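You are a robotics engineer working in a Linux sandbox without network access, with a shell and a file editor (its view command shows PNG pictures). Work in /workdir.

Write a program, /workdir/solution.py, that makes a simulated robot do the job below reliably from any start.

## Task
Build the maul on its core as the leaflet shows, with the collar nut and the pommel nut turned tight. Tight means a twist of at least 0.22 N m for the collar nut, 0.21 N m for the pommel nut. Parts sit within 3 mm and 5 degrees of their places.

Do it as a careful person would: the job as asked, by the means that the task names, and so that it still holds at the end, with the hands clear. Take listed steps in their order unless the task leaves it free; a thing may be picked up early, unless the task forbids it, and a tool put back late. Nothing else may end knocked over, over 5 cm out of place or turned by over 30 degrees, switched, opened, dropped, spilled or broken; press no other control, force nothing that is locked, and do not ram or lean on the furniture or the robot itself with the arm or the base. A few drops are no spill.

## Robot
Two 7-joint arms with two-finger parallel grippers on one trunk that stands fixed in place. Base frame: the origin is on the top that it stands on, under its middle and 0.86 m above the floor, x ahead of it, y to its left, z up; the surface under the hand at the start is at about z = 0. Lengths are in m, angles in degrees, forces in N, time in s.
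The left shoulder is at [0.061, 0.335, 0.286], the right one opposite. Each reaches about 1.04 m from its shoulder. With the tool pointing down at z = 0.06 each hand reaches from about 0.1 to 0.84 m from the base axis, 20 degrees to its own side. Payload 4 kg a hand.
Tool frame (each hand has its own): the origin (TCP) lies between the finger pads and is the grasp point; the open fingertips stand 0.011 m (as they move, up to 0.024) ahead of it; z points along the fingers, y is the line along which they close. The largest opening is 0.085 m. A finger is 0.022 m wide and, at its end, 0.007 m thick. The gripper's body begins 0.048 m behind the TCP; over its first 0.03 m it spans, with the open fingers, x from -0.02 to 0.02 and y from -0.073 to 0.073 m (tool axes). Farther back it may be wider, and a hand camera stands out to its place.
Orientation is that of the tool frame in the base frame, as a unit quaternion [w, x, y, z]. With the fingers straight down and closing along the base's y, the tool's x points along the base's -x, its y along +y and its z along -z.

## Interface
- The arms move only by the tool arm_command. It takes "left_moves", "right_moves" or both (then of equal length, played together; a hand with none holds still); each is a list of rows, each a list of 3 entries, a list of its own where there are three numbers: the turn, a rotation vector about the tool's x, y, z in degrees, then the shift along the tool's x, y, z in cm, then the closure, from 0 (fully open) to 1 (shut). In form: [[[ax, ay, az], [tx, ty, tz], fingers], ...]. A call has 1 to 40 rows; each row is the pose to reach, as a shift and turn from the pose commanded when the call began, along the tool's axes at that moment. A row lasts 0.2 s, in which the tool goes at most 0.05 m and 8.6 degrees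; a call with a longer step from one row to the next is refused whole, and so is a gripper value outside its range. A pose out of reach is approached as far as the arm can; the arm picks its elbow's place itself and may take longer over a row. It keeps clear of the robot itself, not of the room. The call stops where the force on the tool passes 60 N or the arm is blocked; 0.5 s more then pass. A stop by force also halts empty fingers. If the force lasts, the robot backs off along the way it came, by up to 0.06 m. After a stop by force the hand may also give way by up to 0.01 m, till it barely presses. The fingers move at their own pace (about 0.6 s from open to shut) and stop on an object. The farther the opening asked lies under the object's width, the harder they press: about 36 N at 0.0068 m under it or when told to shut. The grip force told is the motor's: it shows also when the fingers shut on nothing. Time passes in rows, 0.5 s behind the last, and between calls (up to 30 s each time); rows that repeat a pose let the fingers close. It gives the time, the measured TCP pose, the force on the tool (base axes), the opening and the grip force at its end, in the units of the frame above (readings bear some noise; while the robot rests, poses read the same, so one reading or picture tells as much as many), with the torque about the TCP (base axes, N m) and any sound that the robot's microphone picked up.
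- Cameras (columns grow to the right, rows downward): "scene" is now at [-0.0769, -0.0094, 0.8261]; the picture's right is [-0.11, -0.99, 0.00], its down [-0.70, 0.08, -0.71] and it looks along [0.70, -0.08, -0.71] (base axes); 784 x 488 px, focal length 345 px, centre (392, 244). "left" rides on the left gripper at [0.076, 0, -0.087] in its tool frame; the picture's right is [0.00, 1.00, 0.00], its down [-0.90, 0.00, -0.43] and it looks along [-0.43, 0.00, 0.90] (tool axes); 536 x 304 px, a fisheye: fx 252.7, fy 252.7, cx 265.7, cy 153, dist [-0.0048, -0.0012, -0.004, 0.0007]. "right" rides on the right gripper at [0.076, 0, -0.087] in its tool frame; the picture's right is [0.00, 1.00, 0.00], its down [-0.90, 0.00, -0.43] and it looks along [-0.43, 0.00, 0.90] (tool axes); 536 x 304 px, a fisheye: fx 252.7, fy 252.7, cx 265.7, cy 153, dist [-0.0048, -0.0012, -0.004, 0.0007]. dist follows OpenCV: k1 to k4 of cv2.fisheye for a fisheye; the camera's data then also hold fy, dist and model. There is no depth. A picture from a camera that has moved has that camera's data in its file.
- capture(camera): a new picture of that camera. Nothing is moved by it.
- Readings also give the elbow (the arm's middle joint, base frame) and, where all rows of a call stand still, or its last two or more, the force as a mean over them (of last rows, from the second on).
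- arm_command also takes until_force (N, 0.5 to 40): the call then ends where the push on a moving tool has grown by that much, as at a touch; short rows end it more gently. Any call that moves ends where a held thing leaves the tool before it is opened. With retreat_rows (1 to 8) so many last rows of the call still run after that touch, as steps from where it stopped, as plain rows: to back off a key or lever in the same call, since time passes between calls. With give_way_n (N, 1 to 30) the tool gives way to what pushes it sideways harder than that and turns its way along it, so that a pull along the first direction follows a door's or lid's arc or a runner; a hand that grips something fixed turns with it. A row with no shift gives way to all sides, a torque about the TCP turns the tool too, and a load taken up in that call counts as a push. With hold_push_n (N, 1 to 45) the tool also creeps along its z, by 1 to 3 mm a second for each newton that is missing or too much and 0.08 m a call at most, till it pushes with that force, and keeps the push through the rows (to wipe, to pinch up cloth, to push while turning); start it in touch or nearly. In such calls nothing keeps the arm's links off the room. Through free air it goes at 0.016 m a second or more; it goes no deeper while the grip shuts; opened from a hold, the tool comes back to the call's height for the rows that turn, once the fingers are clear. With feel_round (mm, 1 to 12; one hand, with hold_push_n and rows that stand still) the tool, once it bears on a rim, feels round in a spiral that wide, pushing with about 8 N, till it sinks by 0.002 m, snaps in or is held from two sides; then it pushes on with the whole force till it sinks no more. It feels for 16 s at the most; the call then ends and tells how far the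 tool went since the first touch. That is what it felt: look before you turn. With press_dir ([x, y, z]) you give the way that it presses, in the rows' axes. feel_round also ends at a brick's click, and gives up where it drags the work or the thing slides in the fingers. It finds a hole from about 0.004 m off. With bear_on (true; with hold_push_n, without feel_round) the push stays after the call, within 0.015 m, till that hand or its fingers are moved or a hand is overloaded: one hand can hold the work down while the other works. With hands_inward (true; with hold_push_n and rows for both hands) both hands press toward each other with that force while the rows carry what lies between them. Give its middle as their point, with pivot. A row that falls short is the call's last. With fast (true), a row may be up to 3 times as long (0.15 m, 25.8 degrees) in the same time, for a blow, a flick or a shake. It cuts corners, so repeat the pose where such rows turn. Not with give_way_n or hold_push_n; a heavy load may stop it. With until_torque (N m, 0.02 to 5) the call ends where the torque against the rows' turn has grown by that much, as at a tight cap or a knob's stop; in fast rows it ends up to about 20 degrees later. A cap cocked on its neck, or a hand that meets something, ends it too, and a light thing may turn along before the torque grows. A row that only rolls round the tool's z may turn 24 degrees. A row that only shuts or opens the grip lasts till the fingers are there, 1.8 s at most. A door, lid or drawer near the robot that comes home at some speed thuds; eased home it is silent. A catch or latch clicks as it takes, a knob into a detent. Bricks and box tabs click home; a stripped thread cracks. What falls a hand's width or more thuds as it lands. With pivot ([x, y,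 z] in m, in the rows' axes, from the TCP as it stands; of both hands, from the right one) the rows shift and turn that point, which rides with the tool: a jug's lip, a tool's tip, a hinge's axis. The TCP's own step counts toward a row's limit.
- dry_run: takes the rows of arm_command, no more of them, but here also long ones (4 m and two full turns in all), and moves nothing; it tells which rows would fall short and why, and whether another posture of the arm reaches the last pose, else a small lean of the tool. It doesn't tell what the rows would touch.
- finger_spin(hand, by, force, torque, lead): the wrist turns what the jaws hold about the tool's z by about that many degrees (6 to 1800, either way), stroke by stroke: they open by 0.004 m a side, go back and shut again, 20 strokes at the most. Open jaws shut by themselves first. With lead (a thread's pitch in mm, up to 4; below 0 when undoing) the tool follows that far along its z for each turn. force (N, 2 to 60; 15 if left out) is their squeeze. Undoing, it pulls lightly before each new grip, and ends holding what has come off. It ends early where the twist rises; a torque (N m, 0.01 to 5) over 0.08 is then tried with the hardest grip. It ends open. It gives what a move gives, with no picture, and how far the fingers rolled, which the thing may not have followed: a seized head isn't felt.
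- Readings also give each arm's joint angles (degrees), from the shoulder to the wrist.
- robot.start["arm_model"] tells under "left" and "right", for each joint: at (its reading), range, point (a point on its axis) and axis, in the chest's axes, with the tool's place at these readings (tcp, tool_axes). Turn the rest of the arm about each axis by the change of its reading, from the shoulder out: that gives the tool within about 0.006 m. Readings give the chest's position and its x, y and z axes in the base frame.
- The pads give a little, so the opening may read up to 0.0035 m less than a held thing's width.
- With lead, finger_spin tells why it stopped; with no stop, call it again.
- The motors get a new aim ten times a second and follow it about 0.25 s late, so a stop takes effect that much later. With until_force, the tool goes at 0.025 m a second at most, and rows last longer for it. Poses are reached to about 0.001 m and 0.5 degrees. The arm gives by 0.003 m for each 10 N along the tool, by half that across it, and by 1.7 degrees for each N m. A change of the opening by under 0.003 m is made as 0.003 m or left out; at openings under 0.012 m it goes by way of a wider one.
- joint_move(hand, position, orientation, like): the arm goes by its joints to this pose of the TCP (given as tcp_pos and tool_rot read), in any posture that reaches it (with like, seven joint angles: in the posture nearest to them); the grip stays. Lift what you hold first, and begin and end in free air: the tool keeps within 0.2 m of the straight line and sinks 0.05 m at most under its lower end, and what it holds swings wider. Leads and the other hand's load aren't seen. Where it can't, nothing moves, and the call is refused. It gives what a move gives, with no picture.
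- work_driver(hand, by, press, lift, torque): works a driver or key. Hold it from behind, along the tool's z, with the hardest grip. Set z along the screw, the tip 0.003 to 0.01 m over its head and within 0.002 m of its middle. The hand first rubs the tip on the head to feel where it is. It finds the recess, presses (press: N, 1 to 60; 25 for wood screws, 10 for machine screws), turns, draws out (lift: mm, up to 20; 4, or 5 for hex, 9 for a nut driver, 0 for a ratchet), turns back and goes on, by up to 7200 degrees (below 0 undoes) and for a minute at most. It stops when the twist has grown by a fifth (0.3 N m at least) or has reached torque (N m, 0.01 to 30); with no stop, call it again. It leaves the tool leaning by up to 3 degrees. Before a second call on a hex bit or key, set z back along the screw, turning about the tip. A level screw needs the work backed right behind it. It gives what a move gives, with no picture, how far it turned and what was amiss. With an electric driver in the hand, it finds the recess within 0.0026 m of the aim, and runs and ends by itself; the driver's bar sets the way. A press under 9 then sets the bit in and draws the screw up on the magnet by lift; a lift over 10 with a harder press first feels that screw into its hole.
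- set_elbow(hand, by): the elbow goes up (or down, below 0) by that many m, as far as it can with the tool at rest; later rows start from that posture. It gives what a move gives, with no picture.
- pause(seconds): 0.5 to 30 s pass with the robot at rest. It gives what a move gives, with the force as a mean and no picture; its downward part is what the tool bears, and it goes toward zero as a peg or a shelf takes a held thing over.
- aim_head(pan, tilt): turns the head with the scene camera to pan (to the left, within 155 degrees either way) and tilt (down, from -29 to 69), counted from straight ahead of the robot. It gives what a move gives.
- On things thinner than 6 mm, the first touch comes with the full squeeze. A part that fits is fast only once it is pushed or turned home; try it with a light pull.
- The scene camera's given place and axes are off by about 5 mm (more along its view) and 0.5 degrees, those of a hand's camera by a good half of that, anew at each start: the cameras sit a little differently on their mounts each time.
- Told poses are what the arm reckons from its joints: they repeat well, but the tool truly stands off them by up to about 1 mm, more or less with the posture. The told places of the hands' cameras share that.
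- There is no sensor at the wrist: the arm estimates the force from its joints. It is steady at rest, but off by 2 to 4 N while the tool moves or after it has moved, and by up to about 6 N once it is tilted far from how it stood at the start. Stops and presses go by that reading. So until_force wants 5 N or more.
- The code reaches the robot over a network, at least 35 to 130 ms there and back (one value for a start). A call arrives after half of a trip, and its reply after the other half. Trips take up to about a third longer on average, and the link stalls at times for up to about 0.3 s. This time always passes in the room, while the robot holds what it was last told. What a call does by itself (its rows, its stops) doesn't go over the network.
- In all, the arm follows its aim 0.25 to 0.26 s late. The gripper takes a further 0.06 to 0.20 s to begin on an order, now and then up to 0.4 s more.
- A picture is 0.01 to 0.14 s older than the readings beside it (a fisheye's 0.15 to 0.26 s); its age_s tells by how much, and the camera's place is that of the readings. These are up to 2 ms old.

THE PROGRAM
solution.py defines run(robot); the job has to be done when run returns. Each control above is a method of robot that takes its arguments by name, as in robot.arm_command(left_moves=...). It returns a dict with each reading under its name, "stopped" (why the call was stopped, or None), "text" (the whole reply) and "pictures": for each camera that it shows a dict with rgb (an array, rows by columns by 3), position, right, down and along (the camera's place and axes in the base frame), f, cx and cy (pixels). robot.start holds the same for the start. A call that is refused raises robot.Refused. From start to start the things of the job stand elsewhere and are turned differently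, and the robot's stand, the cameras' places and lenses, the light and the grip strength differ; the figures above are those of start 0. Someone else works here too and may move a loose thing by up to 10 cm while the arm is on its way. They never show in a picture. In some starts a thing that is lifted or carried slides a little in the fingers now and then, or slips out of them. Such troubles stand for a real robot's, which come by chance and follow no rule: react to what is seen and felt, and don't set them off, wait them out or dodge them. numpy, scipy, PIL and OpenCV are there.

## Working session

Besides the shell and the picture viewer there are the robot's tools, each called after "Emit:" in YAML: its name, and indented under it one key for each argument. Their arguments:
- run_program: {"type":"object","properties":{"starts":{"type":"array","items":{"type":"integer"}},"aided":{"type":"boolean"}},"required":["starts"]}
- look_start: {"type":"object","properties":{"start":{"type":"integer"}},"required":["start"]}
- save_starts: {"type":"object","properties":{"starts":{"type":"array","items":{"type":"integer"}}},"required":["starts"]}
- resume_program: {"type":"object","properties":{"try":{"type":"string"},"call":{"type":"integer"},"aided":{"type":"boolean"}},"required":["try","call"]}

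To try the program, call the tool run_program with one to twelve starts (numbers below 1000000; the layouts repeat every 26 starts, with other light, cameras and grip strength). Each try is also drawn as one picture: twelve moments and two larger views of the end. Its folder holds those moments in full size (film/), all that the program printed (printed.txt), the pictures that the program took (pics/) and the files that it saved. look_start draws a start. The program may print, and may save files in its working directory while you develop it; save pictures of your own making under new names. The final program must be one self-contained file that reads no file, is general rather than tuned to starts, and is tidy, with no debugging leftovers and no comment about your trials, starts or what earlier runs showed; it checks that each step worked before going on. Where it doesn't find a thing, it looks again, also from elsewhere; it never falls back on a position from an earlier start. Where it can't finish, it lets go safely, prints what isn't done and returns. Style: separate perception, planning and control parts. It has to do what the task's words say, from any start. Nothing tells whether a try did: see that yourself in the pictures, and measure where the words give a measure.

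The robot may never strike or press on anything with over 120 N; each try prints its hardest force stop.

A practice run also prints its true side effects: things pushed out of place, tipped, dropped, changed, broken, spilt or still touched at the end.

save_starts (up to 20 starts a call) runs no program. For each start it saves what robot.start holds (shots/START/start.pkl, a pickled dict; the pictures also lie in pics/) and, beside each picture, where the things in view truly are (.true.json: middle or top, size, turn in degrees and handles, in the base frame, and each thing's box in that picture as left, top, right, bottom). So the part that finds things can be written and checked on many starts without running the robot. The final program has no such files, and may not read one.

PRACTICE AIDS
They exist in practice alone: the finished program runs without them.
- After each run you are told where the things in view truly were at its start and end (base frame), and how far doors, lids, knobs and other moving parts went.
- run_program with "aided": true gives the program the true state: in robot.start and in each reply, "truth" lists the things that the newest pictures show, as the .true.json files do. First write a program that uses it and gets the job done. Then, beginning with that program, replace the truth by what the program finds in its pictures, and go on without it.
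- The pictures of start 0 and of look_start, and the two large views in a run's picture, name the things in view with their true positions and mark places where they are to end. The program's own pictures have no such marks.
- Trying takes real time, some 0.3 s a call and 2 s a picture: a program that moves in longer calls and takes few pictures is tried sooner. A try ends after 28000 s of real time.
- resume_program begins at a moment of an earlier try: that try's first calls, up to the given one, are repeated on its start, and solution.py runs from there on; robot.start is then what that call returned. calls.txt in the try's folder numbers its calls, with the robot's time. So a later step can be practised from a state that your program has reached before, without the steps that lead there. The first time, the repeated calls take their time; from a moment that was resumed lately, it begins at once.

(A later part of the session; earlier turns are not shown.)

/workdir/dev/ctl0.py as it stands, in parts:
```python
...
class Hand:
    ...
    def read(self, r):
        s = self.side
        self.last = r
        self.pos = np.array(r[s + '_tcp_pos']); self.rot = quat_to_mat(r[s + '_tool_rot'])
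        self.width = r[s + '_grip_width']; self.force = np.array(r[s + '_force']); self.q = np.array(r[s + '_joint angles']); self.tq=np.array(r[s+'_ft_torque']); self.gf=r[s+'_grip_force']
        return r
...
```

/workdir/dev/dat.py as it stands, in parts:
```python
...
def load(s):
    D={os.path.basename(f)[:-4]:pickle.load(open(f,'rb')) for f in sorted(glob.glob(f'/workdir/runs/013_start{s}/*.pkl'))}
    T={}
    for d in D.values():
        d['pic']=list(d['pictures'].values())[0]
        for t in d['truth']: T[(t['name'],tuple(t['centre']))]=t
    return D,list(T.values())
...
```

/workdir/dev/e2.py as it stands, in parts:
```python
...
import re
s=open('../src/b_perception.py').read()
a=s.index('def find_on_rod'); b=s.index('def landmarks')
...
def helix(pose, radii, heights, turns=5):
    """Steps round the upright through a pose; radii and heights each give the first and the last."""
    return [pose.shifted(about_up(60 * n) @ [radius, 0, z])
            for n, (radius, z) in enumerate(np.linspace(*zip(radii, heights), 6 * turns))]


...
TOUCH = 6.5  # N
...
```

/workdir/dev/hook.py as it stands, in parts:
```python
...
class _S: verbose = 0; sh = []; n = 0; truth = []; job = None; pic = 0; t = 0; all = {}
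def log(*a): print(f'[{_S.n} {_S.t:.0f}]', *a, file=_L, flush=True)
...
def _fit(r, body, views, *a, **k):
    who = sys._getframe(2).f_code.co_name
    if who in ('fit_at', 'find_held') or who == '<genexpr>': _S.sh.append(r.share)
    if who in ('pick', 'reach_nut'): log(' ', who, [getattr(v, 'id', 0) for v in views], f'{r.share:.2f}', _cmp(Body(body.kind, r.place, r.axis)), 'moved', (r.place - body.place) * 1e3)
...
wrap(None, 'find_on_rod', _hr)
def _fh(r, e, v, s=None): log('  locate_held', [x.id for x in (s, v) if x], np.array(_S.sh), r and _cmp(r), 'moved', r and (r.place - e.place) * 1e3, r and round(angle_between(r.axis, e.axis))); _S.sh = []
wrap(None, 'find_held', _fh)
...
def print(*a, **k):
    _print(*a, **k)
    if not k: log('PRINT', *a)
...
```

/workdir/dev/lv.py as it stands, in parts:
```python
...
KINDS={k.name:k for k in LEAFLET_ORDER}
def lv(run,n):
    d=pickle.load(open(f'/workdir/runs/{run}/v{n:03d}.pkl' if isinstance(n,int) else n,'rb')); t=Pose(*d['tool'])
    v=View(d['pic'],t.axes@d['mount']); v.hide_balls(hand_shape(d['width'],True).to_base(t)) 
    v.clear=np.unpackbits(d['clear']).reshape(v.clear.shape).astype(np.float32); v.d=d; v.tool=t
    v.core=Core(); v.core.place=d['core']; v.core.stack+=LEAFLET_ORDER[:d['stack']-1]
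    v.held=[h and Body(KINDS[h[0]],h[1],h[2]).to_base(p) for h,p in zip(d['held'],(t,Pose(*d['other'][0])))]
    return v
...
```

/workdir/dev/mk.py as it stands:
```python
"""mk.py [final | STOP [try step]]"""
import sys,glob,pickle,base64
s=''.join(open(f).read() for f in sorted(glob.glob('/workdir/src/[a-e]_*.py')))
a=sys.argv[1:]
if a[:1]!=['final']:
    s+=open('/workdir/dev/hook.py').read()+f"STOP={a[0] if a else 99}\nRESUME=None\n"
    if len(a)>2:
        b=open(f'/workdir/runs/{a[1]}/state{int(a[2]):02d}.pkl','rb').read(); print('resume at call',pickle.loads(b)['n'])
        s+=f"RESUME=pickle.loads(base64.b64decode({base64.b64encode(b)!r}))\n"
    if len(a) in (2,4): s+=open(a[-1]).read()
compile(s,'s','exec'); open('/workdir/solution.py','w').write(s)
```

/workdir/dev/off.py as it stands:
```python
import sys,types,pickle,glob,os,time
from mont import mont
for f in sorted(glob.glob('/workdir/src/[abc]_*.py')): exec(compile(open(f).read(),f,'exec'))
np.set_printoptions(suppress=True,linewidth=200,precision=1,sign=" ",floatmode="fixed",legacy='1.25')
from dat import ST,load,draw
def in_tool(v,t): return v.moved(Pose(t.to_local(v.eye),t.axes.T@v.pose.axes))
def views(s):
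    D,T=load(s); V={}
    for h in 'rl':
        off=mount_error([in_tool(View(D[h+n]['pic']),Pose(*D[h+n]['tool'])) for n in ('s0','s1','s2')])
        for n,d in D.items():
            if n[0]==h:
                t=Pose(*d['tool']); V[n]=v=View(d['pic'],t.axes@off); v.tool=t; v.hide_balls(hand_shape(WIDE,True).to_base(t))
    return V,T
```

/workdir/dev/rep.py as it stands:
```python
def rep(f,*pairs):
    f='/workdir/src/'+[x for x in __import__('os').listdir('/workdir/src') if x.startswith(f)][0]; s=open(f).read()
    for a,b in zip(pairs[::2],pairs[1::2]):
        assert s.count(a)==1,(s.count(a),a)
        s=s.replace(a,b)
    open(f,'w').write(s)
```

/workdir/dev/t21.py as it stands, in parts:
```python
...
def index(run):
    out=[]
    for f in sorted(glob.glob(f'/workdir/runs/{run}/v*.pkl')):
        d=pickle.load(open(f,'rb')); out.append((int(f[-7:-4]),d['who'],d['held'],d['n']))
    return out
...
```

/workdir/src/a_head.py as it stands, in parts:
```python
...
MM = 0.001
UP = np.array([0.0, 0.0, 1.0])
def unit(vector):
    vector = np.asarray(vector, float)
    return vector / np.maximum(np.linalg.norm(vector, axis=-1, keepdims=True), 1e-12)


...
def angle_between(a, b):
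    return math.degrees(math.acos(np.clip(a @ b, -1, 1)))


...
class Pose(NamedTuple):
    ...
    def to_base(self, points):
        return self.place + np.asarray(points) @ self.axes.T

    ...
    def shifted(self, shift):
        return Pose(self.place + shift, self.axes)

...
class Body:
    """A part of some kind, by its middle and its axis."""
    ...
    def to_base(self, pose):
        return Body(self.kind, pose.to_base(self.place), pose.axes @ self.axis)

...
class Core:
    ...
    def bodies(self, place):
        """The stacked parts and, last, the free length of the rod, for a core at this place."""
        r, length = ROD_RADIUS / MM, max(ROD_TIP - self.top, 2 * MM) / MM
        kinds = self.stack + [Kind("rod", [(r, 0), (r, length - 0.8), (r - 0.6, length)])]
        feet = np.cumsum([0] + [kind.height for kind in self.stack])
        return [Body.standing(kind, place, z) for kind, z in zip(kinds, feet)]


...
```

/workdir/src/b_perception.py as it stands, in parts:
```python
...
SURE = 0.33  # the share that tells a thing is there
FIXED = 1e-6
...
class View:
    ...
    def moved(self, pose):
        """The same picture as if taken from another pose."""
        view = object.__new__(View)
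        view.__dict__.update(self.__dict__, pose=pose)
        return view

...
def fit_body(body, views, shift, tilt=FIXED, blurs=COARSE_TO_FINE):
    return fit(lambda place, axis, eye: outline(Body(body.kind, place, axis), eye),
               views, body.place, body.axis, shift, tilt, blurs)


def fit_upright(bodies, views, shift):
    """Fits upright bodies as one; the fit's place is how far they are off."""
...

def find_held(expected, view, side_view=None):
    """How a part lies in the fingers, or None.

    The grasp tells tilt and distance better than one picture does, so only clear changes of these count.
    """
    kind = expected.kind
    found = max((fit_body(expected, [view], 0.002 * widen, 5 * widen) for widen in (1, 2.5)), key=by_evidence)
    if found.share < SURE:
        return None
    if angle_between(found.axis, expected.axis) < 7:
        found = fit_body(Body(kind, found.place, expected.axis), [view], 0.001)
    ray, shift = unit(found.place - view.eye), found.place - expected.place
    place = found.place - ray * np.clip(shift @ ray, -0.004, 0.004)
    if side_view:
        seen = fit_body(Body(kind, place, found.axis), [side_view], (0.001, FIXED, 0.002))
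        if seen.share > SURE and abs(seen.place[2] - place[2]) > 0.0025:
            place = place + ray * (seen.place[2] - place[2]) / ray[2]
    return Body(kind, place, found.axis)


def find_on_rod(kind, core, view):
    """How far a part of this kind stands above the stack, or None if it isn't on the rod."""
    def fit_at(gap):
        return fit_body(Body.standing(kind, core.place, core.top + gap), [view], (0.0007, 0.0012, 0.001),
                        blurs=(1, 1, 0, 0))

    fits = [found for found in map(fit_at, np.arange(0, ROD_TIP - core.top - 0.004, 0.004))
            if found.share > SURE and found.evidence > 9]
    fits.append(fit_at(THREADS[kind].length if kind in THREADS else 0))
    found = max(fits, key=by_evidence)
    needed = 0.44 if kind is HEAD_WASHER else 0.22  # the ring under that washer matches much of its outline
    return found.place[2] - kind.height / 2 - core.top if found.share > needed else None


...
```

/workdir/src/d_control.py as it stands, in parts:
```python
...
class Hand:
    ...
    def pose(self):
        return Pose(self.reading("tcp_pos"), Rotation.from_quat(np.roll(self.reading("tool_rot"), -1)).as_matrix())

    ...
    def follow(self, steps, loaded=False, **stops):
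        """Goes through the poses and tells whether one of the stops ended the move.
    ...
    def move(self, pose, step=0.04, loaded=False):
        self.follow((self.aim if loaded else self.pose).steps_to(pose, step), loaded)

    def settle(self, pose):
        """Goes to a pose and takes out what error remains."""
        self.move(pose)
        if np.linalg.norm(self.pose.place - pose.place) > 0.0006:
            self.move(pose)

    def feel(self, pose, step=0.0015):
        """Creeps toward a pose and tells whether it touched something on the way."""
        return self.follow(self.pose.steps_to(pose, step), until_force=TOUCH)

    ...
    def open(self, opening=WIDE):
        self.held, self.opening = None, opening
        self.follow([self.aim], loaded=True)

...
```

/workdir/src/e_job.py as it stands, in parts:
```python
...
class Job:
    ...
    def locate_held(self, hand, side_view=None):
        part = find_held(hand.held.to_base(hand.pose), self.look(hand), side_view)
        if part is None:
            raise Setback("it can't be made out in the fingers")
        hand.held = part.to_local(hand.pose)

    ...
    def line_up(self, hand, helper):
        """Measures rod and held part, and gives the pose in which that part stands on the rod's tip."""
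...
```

```bash
cd /workdir/dev; cat > e3.py <<'E'
from rep import rep
s=open('../src/b_perception.py').read()
a=s.index('def find_held'); b=s.index('def find_on_rod')
s=s[:a]+'''def find_held(expected, closing, view, side_view=None):
    """How a part lies between fingers that close along this line, or None.

    The grasp tells tilt and distance better than the hand's own view does; it takes a clear
    contradiction by the side view to change them.
    """
    def turned(angle):
        axis = Rotation.from_rotvec(closing * angle, degrees=True).apply(expected.axis)
        own = max((fit_body(Body(expected.kind, expected.place, axis), [view], shift) for shift in (0.0015, 0.004)),
                  key=by_evidence)
        ray = unit(own.place - view.eye)
        body = Body(expected.kind, own.place - ray * np.clip((own.place - expected.place) @ ray, -0.005, 0.005), axis)
        if own.share < SURE or not side_view:
            return 0.0, body if own.share >= SURE else None
        seen = fit_body(body, [side_view], (0.001, FIXED, 0.002))
        rise = seen.place[2] - body.place[2]
        if seen.share > SURE and abs(rise) > 0.0025:
            body.place = body.place + ray * rise / ray[2]
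        return seen.share, body

    share, body = turned(0)
    if side_view and share < SURE:
        better, other = max(map(turned, (-32, -24, -16, -8, 8, 16, 24, 32)), key=lambda pair: pair[0])
        if better > max(share + 0.1, SURE):
            return other
    return body


'''+s[b:]
open('../src/b_perception.py','w').write(s)
rep('e','find_held(hand.held.to_base(hand.pose), self.look','find_held(hand.held.to_base(hand.pose), hand.pose.axes[:, 1], self.look')
s=open('hook.py').read()
s=s.replace("def _fh(r, e, v, s=None)","def _fh(r, e, c, v, s=None)").replace("('fit_at', 'find_held')","('fit_at', 'turned')").replace("np.array(_S.sh), r and","np.array(_S.sh[:3]), r and")
open('hook.py','w').write(s)
E
python3 e3.py; cat > x2.py <<'E'
def thread_on(self, hand, helper):
    tip = self.line_up(hand, helper)
    def trial(dx, dy, mode):
        t = tip.shifted([dx * MM, dy * MM, 0])
        hand.settle(t.shifted(UP * 0.003))
        if mode == 0: hand.feel(t.shifted(-UP * 0.007), step=0.001)
        else: hand.follow(helix(t, (0.0013, 0.0013), (0.0012, -0.0012)) + [t.shifted(-UP * d) for d in np.linspace(0.0015, 0.007, 10)], until_force=TOUCH)
        d = (t.place[2] - hand.pose.place[2]) * 1e3
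        hand.move(t.shifted(UP * 0.003), step=0.003)
        return d
    g = np.arange(-3, 4) * 0.7
    for dy in g: log('  GRID', np.array([trial(dx, dy, 0) for dx in g]).round(1))
    self.line_up(hand, helper)
    g = np.arange(-3, 4) * 1.0
    log('  HELX', np.array([trial(dx, 0, 1) for dx in g]).round(1))
    log('  HELY', np.array([trial(0, dx, 1) for dx in g]).round(1))
    self.line_up(hand, helper)
    raise KeyError
Job.thread_on = thread_on
E
python3 mk.py 99 017_start9 9 x2.py; cat > t24.py <<'E'
from t21 import *
import off
F=[]
_f=off.fit_body
def fb(*a,**k):
    r=_f(*a,**k); F.append(r.share); return r
off.fit_body=fb
R=[]
for run,n0,n,first,name,pp,pa,tc,tt in pickle.load(open('held.pkl','rb')):
    own,side=lv(run,n),lv(run,n-1); core=own.core; k=KINDS[name]; part=Body(k,pp,pa).to_base(own.tool)
    upper=core.bodies(core.place)[-2 if core.top>0.19 else -1:]
    side=side.moved(side.pose.shifted(-fit_upright(upper,[side],(0.003,FIXED,0.0007)).place))
    y=own.tool.axes[:,1]
    F.clear(); b=find_held(part,y,own,side); sh=F[2] if len(F)>2 else 0
    e=(b.place-tc)*1e3 if b else np.ones(3)*99
    if not b or angle_between(b.axis,part.axis)>1 or np.linalg.norm(e)>2.2: print(run,n,first,name,e,b and round(angle_between(b.axis,part.axis)),'true-prior',round(tt-angle_between(part.axis,UP)),np.round(F[:3],2))
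    if first==1:
        rs=np.random.default_rng(n); a=rs.choice([-15,15]); sl=own.tool.axes@[rs.normal(0,0.002),0,-0.005]
        w=Body(k,part.place+sl,Rotation.from_rotvec(y*a,degrees=True).apply(part.axis)); b2=find_held(w,y,own,side)
        R.append((sh,np.linalg.norm(e),angle_between(b2.axis,part.axis) if b2 else 99,np.linalg.norm(b2.place-tc)*1e3 if b2 else 99))
R=np.array(R); print(np.percentile(R,[0,5,25,50,75,90,95,100],axis=0).T)
E
(python3 t24.py > t24.out 2>&1 &)
```

```text
resume at call 422
```

Emit:
resume_program:
  try: "017_start9"
  call: 422
  aided: true

```text
start 9: the program ran to its end; ended at 1166 s after 281 calls; force stops 0; side effects: maul grip is still touched; picture: runs/018_start9/film.png
truly, at the start (base frame, m): maul core middle [0.627, -0.087, 0.122], turned 77.0 degrees; rawhide ring middle [0.683, -0.45, 0.021], turned 9.0 degrees; rawhide ring middle [0.614, -0.269, 0.021], turned -96.0 degrees; rawhide ring middle [0.608, -0.19, 0.019], turned -12.0 degrees; head washer middle [0.506, -0.431, 0.011], turned 63.0 degrees; yellow grip ring middle [0.67, 0.246, 0.013], turned -67.0 degrees; red grip ring middle [0.715, 0.035, 0.014], turned 94.0 degrees; blue grip ring middle [0.509, -0.018, 0.01], turned 27.0 degrees; green grip ring middle [0.579, 0.136, 0.014], turned -38.0 degrees; pink grip ring middle [0.706, 0.139, 0.014], turned -94.0 degrees; green grip ring middle [0.623, 0.036, 0.014], turned -79.0 degrees; blue grip ring middle [0.763, 0.085, 0.012], turned 29.0 degrees; red grip ring middle [0.521, 0.137, 0.014], turned -20.0 degrees; yellow grip ring middle [0.676, -0.015, 0.014], turned 108.0 degrees; pommel washer middle [0.533, -0.312, 0.011], turned 82.0 degrees; collar nut middle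 [0.601, -0.389, 0.02], turned 135.0 degrees
truly, at the end (base frame, m): maul core middle [0.627, -0.086, 0.122], turned 63.0 degrees; rawhide ring middle [0.627, -0.087, 0.075], turned 82.0 degrees; rawhide ring middle [0.627, -0.086, 0.023], turned -58.0 degrees; rawhide ring middle [0.627, -0.087, 0.049], turned 57.0 degrees; head washer middle [0.627, -0.087, 0.091], turned 154.0 degrees; yellow grip ring middle [0.67, 0.246, 0.013], turned -67.0 degrees; red grip ring middle [0.627, -0.087, 0.263], turned 41.0 degrees; blue grip ring middle [0.509, -0.018, 0.01], turned 27.0 degrees; green grip ring middle [0.579, 0.136, 0.014], turned -38.0 degrees; pink grip ring middle [0.706, 0.139, 0.014], turned -94.0 degrees; green grip ring middle [0.623, 0.036, 0.014], turned -79.0 degrees; blue grip ring middle [0.763, 0.085, 0.012], turned 29.0 degrees; red grip ring middle [0.521, 0.137, 0.014], turned -20.0 degrees; yellow grip ring middle [0.626, -0.086, 0.124], turned 107.0 degrees; pommel washer middle [0.533, -0.313, 0.011], turned 82.0 degrees; collar nut middle [0.627, -0.086, 0.106], turned -172.0 degrees
CRASH
```

```bash
cd /workdir/dev; ./sl 018_start9 9 "GRID|HEL|held|tip|CORE" | head -40; cat t24.out
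```

```text
[439 740] locate_held [4] [0.53 0.53] [714.75 34.47 74.02] tilt 0.0 ERR [-0.25 0.47 0.02] ttilt 0 moved [0.15 0.19 -0.03] 0
[445 746] locate_tip [5, 6] 0.60 [-0.2 -0.23 -0.1] ERR [0.3 -0.46] 0
[450 749] locate_held [7, 8] [0.59 0.59 0.48] [626.24 -86.5 261.77] tilt 0.3 ERR [-0.76 0.5 -0.23] ttilt 0 moved [-0.22 -0.27 -0.07] 0
[473 782] GRID [0.4 0.4 0.2 0.3 0.4 0.4 0.4]
[499 816] GRID [0.6 0.4 0.9 1.3 0.4 0.6 0.3]
[524 851] GRID [0.7 0.7 1.1 6.4 1. 0.5 0.5]
[549 886] GRID [0.6 6.7 7.1 6.7 6.6 1.4 0.5]
[577 924] GRID [0.5 6.8 6.7 6.7 7.6 0.9 0.6]
[602 960] GRID [0.7 7.8 7.1 6.2 6.2 0.7 0.8]
[628 996] GRID [0.5 0.6 0.5 7.2 0.7 0.5 0.5]
[634 1000] locate_tip [9, 10] 0.62 [0.13 0.22 0.06] ERR [-0.57 -0.25] 0
[639 1003] locate_held [11, 12] [0.57 0.57 0.45] [626.3 -86.83 262.12] tilt 0.3 ERR [0.3 0.17 0.12] ttilt 0 moved [0.27 0.05 -0.02] 0
[666 1082] HELX [0.8 0.9 1.2 7.1 6.4 1.3 0.7]
[692 1159] HELY [0.8 0.9 2. 6.8 7.1 1.3 0.7]
[698 1163] locate_tip [13, 14] 0.60 [0.24 0.04 -0.1] ERR [-0.33 -0.21] 0
[703 1166] locate_held [15, 16] [0.57 0.57 0.47] [626.6 -86.38 262.45] tilt 0.4 ERR [-0.4 0.62 -0.55] ttilt 1 moved [-0.03 0.33 0.13] 0
015_start8 41 1 head washer [-1.48 -1.29 -3.39] 0 true-prior 0 [ 0.69  0.69  0.35]
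017_start14 47 1 head washer [-1.50 -1.81 -3.91] 0 true-prior 3 [ 0.60  0.60  0.39]
017_start16 23 1 rawhide ring [ 0.84  1.40  2.95] 0 true-prior 0 [ 0.51  0.51  0.43]
017_start6 171 4 pommel washer [ 1.16 -0.21 -5.47] 0 true-prior -2 [ 0.66  0.65  0.34]
017_start6 175 5 pommel washer [ 0.35 -0.55 -4.56] 0 true-prior -2 [ 0.66  0.66  0.35]
017_start9 62 1 yellow grip ring [-0.78  0.84 -1.92] 0 true-prior 0 [ 0.54  0.56  0.52]
[[  0.27   0.32   0.40   0.45   0.49   0.52   0.54   0.60]
 [  0.23   0.32   0.61   0.97   1.27   1.56   1.72   4.56]
 [  1.00   1.00   1.00   1.00   7.00  15.00  15.00  99.00]
 [  0.22   0.47   1.18   1.87   2.85   3.73   4.85  99.00]]
```

```bash
cd /workdir && ls && ls dev && wc -l src/* && cat src/e_job.py
```

```text
dev
pics
runs
shots
solution.py
src
src_v1
start0
al.pkl
base.py
ctl0.py
dat.py
det.py
e1.py
e2.py
e3.py
e4.py
e5.py
e6.py
e7.py
e8.py
he.pkl
held.pkl
hook.py
keep.pkl
kin.py
lst.py
lst.txt
lv.py
m.png
mk.py
mont.py
mont2.py
off.py
per.py
rep.py
sl
st.py
t1.py
t10.py
t11.py
t12.py
t13.py
t14.py
t15.py
t16.py
t17.py
t2.py
t20.py
t21.py
t22.py
t23.py
t24.out
t24.py
t3.py
t4.py
t5.py
t6.py
t7.py
t8.py
t9.py
ws.py
x1.py
x2.py
  244 src/a_head.py
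  367 src/b_perception.py
  171 src/c_planning.py
  151 src/d_control.py
  478 src/e_job.py
 1411 total
# ======================================================================================
# The job
# ======================================================================================

TRIES = 8
TIGHT, AIMED_TWIST = 0.37, 0.5  # N m; well above the twists asked for, as the gauge is coarse
FORK = 0.021  # the opening with which the fingers straddle the rod
PROBES = MM * np.array([(0, 0, 0), (0, 0, 0), (0, 2, 0), (0, -2, 0), (2, 0, 0), (-2, 0, 0)])


class OutOfReach(Setback):
    """A hand can't find or can't take a part."""


class CoreMoved(Setback):
    """The core isn't where it was."""


class Job:
    def __init__(self, robot):
        link = Link(robot)
        self.left, self.right = Hand(link, LEFT), Hand(link, RIGHT)
        self.core = Core()
        self.leaflet = None
        self.sightings = {LEFT: [], RIGHT: []}  # as each hand's camera saw them
        self.taken = None  # how the part lay that was picked up last
        self.grasps = []  # those tried on the present part

    def other(self, hand):
        return self.right if hand is self.left else self.left

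    def build(self):
        self.get_ready()
        for kind in HEAD + [COLLAR_NUT]:
            self.mount(self.right, kind)
        self.screw_home(self.left, COLLAR_NUT)
        for kind in GRIP:
            self.mount(self.left, kind)
        for kind in (POMMEL_WASHER, POMMEL_NUT):
            self.mount(self.right, kind)
        self.screw_home(self.right, POMMEL_NUT)

    # ---- Getting about

    def obstacles(self, hand, near=None):
        """All that a hand has to keep clear of, but for what lies at the place near."""
        other = self.other(hand)
        things = [sighting.body for sighting in self.sightings[LEFT] + self.sightings[RIGHT]]
        if self.core.place is not None:
            things += self.core.bodies(self.core.place)
        things = [body for body in things if near is None or level_distance(body.place, near) > 0.015]
        return things + [other.shape().to_base(other.pose)] + ([self.leaflet] if self.leaflet else [])

    def travel(self, hand, goal):
        hand.follow(plan_route(hand.side, hand.pose, goal, hand.shape(), self.obstacles(hand)))

    def park(self, hand):
        self.travel(hand, rest_pose(hand.side, hand.posture))

    def work_from(self, hand, posture):
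        if hand.posture != posture:
            self.park(hand)
            hand.take_posture(posture)

    def watch(self, hand, low=False):
        """Brings a hand to where its camera sees the core from the side: all of it, or the head from close by."""
        self.work_from(hand, "beside")
        z, away, pitch = (0.115, 0.06, 82) if low else (0.195, 0.085, 90)
        goal = side_pose(hand.side, self.core.at(z), away, pitch)
        if np.linalg.norm(hand.pose.place - goal.place) > 0.008:
            self.travel(hand, goal)
            hand.raise_elbow()

    def fork_pose(self, hand, z):
        return side_pose(hand.side, self.core.at(z), 0.015)

    @staticmethod
    def back_off(hand, way=0.065):
        hand.move(hand.pose.shifted(-way * hand.pose.axes[:, 2]))

    # ---- Looking

    def view_of(self, hand, picture, pose):
        view, other = View(picture, pose.axes @ hand.mount_error), self.other(hand)
        view.hide_balls(hand_shape(hand.width, fingers_only=True).to_base(pose))
        if other.posture == "beside":
            view.hide_balls(other.shape().to_base(other.pose))
        return view

    def look(self, hand, pose=None):
        if pose:
            self.travel(hand, pose)
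        return self.view_of(hand, hand.picture(), hand.pose)

    def get_ready(self):
        """Calibrates the cameras on the open fingers and finds leaflet, core and parts."""
        hands = (self.right, self.left)
        for hand in hands:
            hand.move(hand.pose.shifted(UP * max(0.36 - hand.pose.place[2], 0)))
            hand.take_posture("above")
        for round_number in range(3):
            views = {}
            for hand in hands:
                shots = []
                for pose in plan_survey(hand.side, round_number):
                    hand.move(pose)
                    shots.append((hand.picture(), hand.pose))
                hand.move(rest_pose(hand.side, "above"))
                hand.mount_error = mount_error([View(picture).seen_from(pose) for picture, pose in shots])
                views[hand] = [self.view_of(hand, *shot) for shot in shots]
            self.leaflet = find_leaflet(views[self.left] + views[self.right])
            self.core.place = find_core(views[self.left] + views[self.right], self.core)
            if self.leaflet and self.core.place is not None:
                for hand in hands:
                    self.note_parts(hand, views[hand])
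                return
        raise Setback("the core or the leaflet wasn't found")

    def note_parts(self, hand, views):
        def is_free(spot):
            return not self.leaflet.covers(spot) and level_distance(spot, self.core.place) > 0.035

        self.sightings[hand.side] = find_loose(views, self.core.missing, is_free)

    def survey(self, hand, round_number):
        """Looks for the core and the loose parts anew."""
        self.park(self.other(hand))
        self.work_from(hand, "above")
        views = [self.look(hand, pose) for pose in plan_survey(hand.side, round_number)]
        place = find_core(views, self.core)
        if place is not None:
            self.core.place = place
        if not hand.held:
            self.note_parts(hand, views)

    def forget(self, place):
        for sightings in self.sightings.values():
            sightings[:] = [sighting for sighting in sightings if level_distance(sighting.body.place, place) > 0.015]

    def inspect(self, hand, kind):
        """A part of this kind, confirmed and measured from close by, with the views of it."""
        sightings, examined = self.sightings[hand.side], {}
        for _ in range(4):
            sighting = likeliest(kind, sightings, self.core.missing)
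            if sighting is None:
                break
            if sighting in examined:
                return sighting.bodies[kind], examined[sighting]
            spot = sighting.bodies[kind].place
            poses = plan_close_views(hand.side, spot, self.obstacles(hand))
            poses.sort(key=lambda pose: level_distance(pose.place, hand.pose.place))
            views = [self.look(hand, pose) for pose in poses]
            self.forget(spot)
            close = Sighting(spot, self.core.missing, views)
            if close.merit < SURE:
                break
            sightings.append(close)
            examined[close] = views
            if close.merits.get(kind) == close.merit:
                return close.body, views
        raise OutOfReach("none is where one was expected")

    def locate_tip(self, hand, heading):
        """Measures the rod's tip from just behind it, with the hand turned as it will be over it."""
        views = []
        for across in (0.02, -0.02):
            aside = about_up(heading) @ [-hand.held.kind.radius - 0.016, across * hand.side, 0]
            views.append(self.look(hand, upright_pose(hand.held, self.core.at(ROD_TIP + 0.015) + aside, heading)))
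        found = fit_upright(self.core.bodies(self.core.place)[-1:], views, (0.003, 0.003, 0.0007))
        if found.share < SURE:
            raise CoreMoved("the rod isn't where it was")
        self.core.place = self.core.at(0) + at_height(found.place, 0)

    def locate_held(self, hand, side_view=None):
        part = find_held(hand.held.to_base(hand.pose), hand.pose.axes[:, 1], self.look(hand), side_view)
        if part is None:
            raise Setback("it can't be made out in the fingers")
        hand.held = part.to_local(hand.pose)

    def side_view(self, watcher, low=False):
        """The watching hand's view, shifted so that it shows the rod where that is known to be."""
        self.watch(watcher, low)
        view = self.look(watcher)
        upper = self.core.bodies(self.core.place)[-2 if self.core.top > 0.19 else -1:]
        found = fit_upright(upper, [view], (0.003, FIXED, FIXED if low else 0.0007))
        return view.moved(view.pose.shifted(-found.place))

    def gap_under(self, watcher, kind):
        """How far the newest part stands above the stack, or None if it isn't on the rod."""
        for low in (self.core.top < ROD_STEP, False):
            gap = find_on_rod(kind, self.core, self.side_view(watcher, low))
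            if gap is not None:
                return gap
        return None

    # ---- Picking up and putting back

    def pick(self, hand, kind):
        hand.open()
        part, views = self.inspect(hand, kind)
        for refined in (False, True):
            grasp = plan_grasp(hand.side, part, self.core, self.obstacles(hand, part.place), self.grasps)
            if grasp is None:
                raise OutOfReach(f"the {hand.name} hand can't get at it")
            self.travel(hand, grasp.pose.shifted(part.axis * (kind.height + (0.006 if refined else 0.025))))
            if not refined:
                view = self.look(hand)
                if fit_body(part, [view], 0.0015, 3).share < SURE:
                    raise Setback("it has been moved")
                found = fit_body(part, views + [view], 0.001, 5)
                part = Body(kind, found.place, found.axis if angle_between(found.axis, UP) > 5 else UP)
                hand.opening = grasp.opening
        hand.open(grasp.opening)
        self.grasps.append(grasp.pose)
        beyond = 0.002 if kind.wall < 0.008 else 0.0
        if hand.feel(grasp.pose.shifted(-part.axis * beyond)):
            rise = fingertip(kind.width) - fingertip(grasp.opening) + 0.0005
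            hand.move(hand.pose.shifted(UP * rise))
        gripped = hand.shut_on(kind)
        if gripped:
            hand.held, self.taken = part.to_local(hand.pose), part
            hand.held.place[1] = 0
            self.forget(part.place)
        else:
            hand.open(grasp.opening)
        hand.move(pulled_in(hand.side, hand.pose.shifted(UP * 0.06)), step=0.015)
        if not gripped:
            raise Setback("the fingers missed it")
        self.locate_held(hand)

    def put_back(self, hand):
        """Sets the held part down as it lay."""
        held, part, axes = hand.held, self.taken, self.grasps[-1].axes
        pose = Pose.placing(held.place, part.place, leaning(part.axis) @ leaning(axes @ held.axis).T @ axes)
        above = pulled_in(hand.side, pose.shifted(UP * 0.05))
        self.travel(hand, above)
        hand.feel(pose.shifted(-UP * 0.004), step=0.002)
        hand.open(held.kind.width + 0.014)
        hand.move(above)

    # ---- Putting parts on the rod

    def mount(self, hand, kind):
        """Fetches a part and puts it on the rod, where a nut is left resting on its thread."""
        self.grasps, misses = [], 0
        self.work_from(hand, "above")
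        self.watch(self.other(hand))
        for attempt in range(TRIES):
            try:
                if attempt:
                    self.survey(hand, attempt - 1)
                if not hand.held:
                    self.pick(hand, kind)
                self.thread_on(hand, self.other(hand))
            except Setback as setback:
                print(f"{kind.name}: {setback}")
                if hand.held and not isinstance(setback, CoreMoved):
                    self.put_back(hand)
                if not hand.held:
                    hand.open()
                misses += isinstance(setback, OutOfReach)
                if misses == 3:
                    hand, misses = self.other(hand), 1
                continue
            if self.bring_down(self.other(hand), kind):
                return
            print(f"{kind.name}: it isn't on the rod")
        raise Setback(f"the {kind.name} couldn't be put on")

    def line_up(self, hand, helper):
        """Measures rod and held part, and gives the pose in which that part stands on the rod's tip."""
        heading = mounting_heading(hand.side, hand.held, self.core, stretch=0.008)
        if heading is None or abs(hand.held.axis[1]) > 0.3:
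            raise Setback("it lies too askew in the fingers")
        self.locate_tip(hand, heading)
        hand.move(upright_pose(hand.held, self.core.at(ROD_TIP + 0.012), heading))
        self.locate_held(hand, self.side_view(helper))
        return upright_pose(hand.held, self.core.at(ROD_TIP), heading)

    def thread_on(self, hand, helper):
        """Feels the held part onto the rod and lets go; the helper's fingers catch the parts of the head."""
        kind, core = hand.held.kind, self.core
        for probe in PROBES:
            tip = self.line_up(hand, helper).shifted(probe)
            hand.settle(tip.shifted(UP * 0.003))
            if self.enter(hand, tip):
                break
            hand.move(tip.shifted(UP * 0.015))
        else:
            raise Setback("it doesn't go onto the rod")
        if core.top < ROD_STEP and hand.held:
            helper.opening = FORK
            helper.move(self.fork_pose(helper, 0.19), step=0.02)
        hand.open(kind.width + 0.012)
        hand.move(tip.shifted(UP * (kind.height + 0.005 if kind is POMMEL_NUT else 0.015)))
        self.back_off(hand)
        if helper.opening == FORK:
            self.ease_over_step(helper, kind)

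    def enter(self, hand, tip):
        """Tells whether the held part went over the rod's tip, or slipped out there; a cap nut is turned on."""
        kind, core = hand.held.kind, self.core
        try:
            hand.wriggle_down(tip, (0.0009, 0.0009), 0.013)
            if tip.place[2] - hand.pose.place[2] < (0.0018 if kind is POMMEL_NUT else 0.009):
                return False
            if kind is POMMEL_NUT:
                sweep, _ = plan_sweep(hand.side, hand.pose, core.place, hand.shape(), self.obstacles(hand, core.place))
                hand.follow(arc(tip.shifted(-UP * 0.005), core.place, 0, sweep), until_torque=0.3)
            else:
                depth = 0.03 if core.top < ROD_STEP else min(0.05, ROD_TIP - core.top - 0.003)
                hand.feel(tip.shifted(-UP * depth), step=0.004)
        except Slip:
            print(f"{kind.name}: it slipped out over the rod")
        return True

    def ease_over_step(self, helper, kind):
        """Lowers a part on the helper's fingers; a shrinking circle centres it so that it passes the step."""
        above, below, lowest = (self.fork_pose(helper, max(ROD_STEP - down, self.core.top + PAD_HALF + spare))
                                for down, spare in ((0.007, 0.003), (0.016, 0.002), (0.021, 0.001)))
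        helper.move(above, step=0.015)
        helper.follow(helix(above, (0.0035, 0), (0, 0)) + above.steps_to(below, 0.003))
        helper.opening = kind.width + 0.016
        helper.follow([lowest] * 4, loaded=True)
        self.leave_rod(helper)

    def leave_rod(self, helper):
        self.back_off(helper, 0.045)
        helper.open()

    def bring_down(self, helper, kind):
        """Sees to it that a part on the rod lies on the stack, or a nut on its thread; tells whether one is there."""
        core = self.core
        for _ in range(4):
            gap = self.gap_under(helper, kind)
            if gap is None:
                return False
            if kind in THREADS and gap < THREADS[kind].length + 0.007:
                return True
            if gap < 0.006:
                core.stack.append(kind)
                return True
            print(f"{kind.name}: it hangs on the rod")
            self.rub_down(helper, core.top + gap + kind.height, core.top + kind.height)
        raise Setback(f"the {kind.name} doesn't slide down")

    def rub_down(self, helper, top, seated_top):
        """Rubs a hanging part from above till it comes free, and pushes it on past the thread."""
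        touch = self.fork_pose(helper, top + PAD_HALF)
        above = touch.shifted(UP * 0.008)
        helper.opening = FORK
        helper.move(above.shifted(-0.05 * above.axes[:, 2]))
        helper.settle(above)
        lowest = self.fork_pose(helper, max(seated_top, ROD_STEP - 0.012) + PAD_HALF)
        if helper.feel(lowest):
            helper.wriggle_down(helper.pose, (0.002, 0), 0.005)
            helper.feel(lowest)
        helper.move(helper.pose.shifted(UP * 0.005))
        self.leave_rod(helper)

    # ---- Screwing

    def screw_home(self, hand, kind):
        """Turns a nut down and tight while the other hand holds the head, and checks that it is on its seat."""
        holder = self.other(hand)
        self.work_from(hand, "beside" if kind is COLLAR_NUT else "above")
        gap, tight = THREADS[kind].length, False
        for attempt in range(4):
            try:
                self.hold_head(holder)
                pose = self.reach_nut(hand, kind, gap)
                if attempt:
                    self.reseat(hand, kind, pose, cocked=tight)
                tight = self.run_down(hand, holder, kind, pose, 360 * gap / THREADS[kind].pitch + 900)
            except Setback as setback:
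                print(f"{kind.name}: {setback}")
                tight = False
            for one, held in ((hand, kind), (holder, RAWHIDE)):
                one.open(held.width + 0.02)
                self.back_off(one)
                one.open()
            gap = self.gap_under(holder, kind)
            if gap is None:
                raise Setback(f"the {kind.name} isn't on the rod")
            if tight and gap < 0.004:
                self.core.stack.append(kind)
                return
            print(f"{kind.name}: it isn't home yet")
        raise Setback(f"the {kind.name} doesn't get tight on its seat")

    def hold_head(self, hand):
        self.watch(hand)
        hand.open()
        hold = side_pose(hand.side, self.core.at(0.065), 0.004, pitch=70)
        hand.move(hold.shifted(-0.06 * hold.axes[:, 2]))
        hand.settle(hold)
        if not hand.shut_on(RAWHIDE):
            raise Setback("the head can't be held")

    def reach_nut(self, hand, kind, gap):
        """Measures the nut and puts the open fingers round it; gives that pose."""
        core = self.core
        if kind is COLLAR_NUT:
            local, height, axes = [0, 0, 0.015], core.top + 0.017, tool_axes(-75 * hand.side, 60)
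        else:
            local, height, axes = [-0.003, 0, 0.019], core.top + 0.011, tool_axes(heading_to(hand.side, core.place), 30)
        hand.open(kind.width + 0.009)
        pose = Pose.placing(local, core.at(height), axes)
        views = [self.look(hand, pose.shifted(axes @ [0, across, -0.04])) for across in (-0.025, 0.025)]
        found = fit_body(Body.standing(kind, core.place, core.top + gap), views, (0.001, 0.001, 0.002))
        if found.share > SURE:
            core.place = at_height(found.place, 0)
        pose = Pose.placing(local, core.at(height), axes)
        hand.move(pose.shifted(-0.035 * axes[:, 2]))
        hand.settle(pose)
        return pose

    def reseat(self, hand, kind, pose, cocked):
        """Turns a cocked nut back, and wriggles the nut down onto its thread."""
        sweep = plan_sweep(hand.side, pose, self.core.place, hand.shape(), self.obstacles(hand, self.core.place))
        for _ in range(4 * cocked):
            self.regrip(hand, kind, pose, sweep[0])
            hand.follow(arc(pose, self.core.place, *sweep), loaded=True)
        self.regrip(hand, kind, pose, 0)
        hand.wriggle_down(pose, (0.0015, 0), 0.005)
        hand.open(kind.width + 0.009)

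    def regrip(self, hand, kind, pose, angle):
        """Swings the open fingers round the nut to this angle from the pose and shuts them."""
        hand.follow(arc(pose, self.core.place, hand.angle_from(pose), angle), loaded=True)
        hand.raise_elbow()
        if np.linalg.norm(hand.pose.place - hand.aim.place) > 0.0008:
            hand.move(hand.aim)
        if not hand.shut_on(kind):
            raise Setback("the fingers missed it")

    def run_down(self, hand, holder, kind, pose, most):
        """Turns the nut stroke by stroke, by so many degrees at most; tells whether it got tight."""
        centre = self.core.place
        last, first = plan_sweep(hand.side, pose, centre, hand.shape(), self.obstacles(hand, centre))
        if first - last < 20:
            raise Setback("there is no room to turn it")
        for _ in range(math.ceil(most / (first - last))):
            unloaded = holder.pose
            self.regrip(hand, kind, pose, first)
            while hand.follow(arc(pose.shifted(-UP * 0.0015), centre, hand.angle_from(pose), last),
                              loaded=True, until_torque=0.35):
                for _ in range(3):
                    if holder.twist_since(unloaded) < AIMED_TWIST:
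                        hand.move(orbit(hand.aim, centre, -2), loaded=True)
                if holder.twist_since(unloaded) > TIGHT or hand.angle_from(pose) < last + 4:
                    break
            twist = holder.twist_since(unloaded)
            hand.open(kind.width + 0.009)
            if twist > TIGHT:
                return True
        return False

    def withdraw(self):
        """Lets go of everything and takes the hands clear."""
        for hand in (self.right, self.left):
            if hand.held:
                self.put_back(hand)
            if hand.posture:
                self.park(hand)


def run(robot):
    job = Job(robot)
    try:
        job.build()
        print("The maul is built and both nuts are tight.")
    except Setback as setback:
        print(f"Stopped: {setback}. Not done: {', '.join(kind.name for kind in job.core.missing)}.")
    try:
        job.withdraw()
    except Setback as setback:
        print(f"The hands couldn't be taken clear: {setback}.")
```

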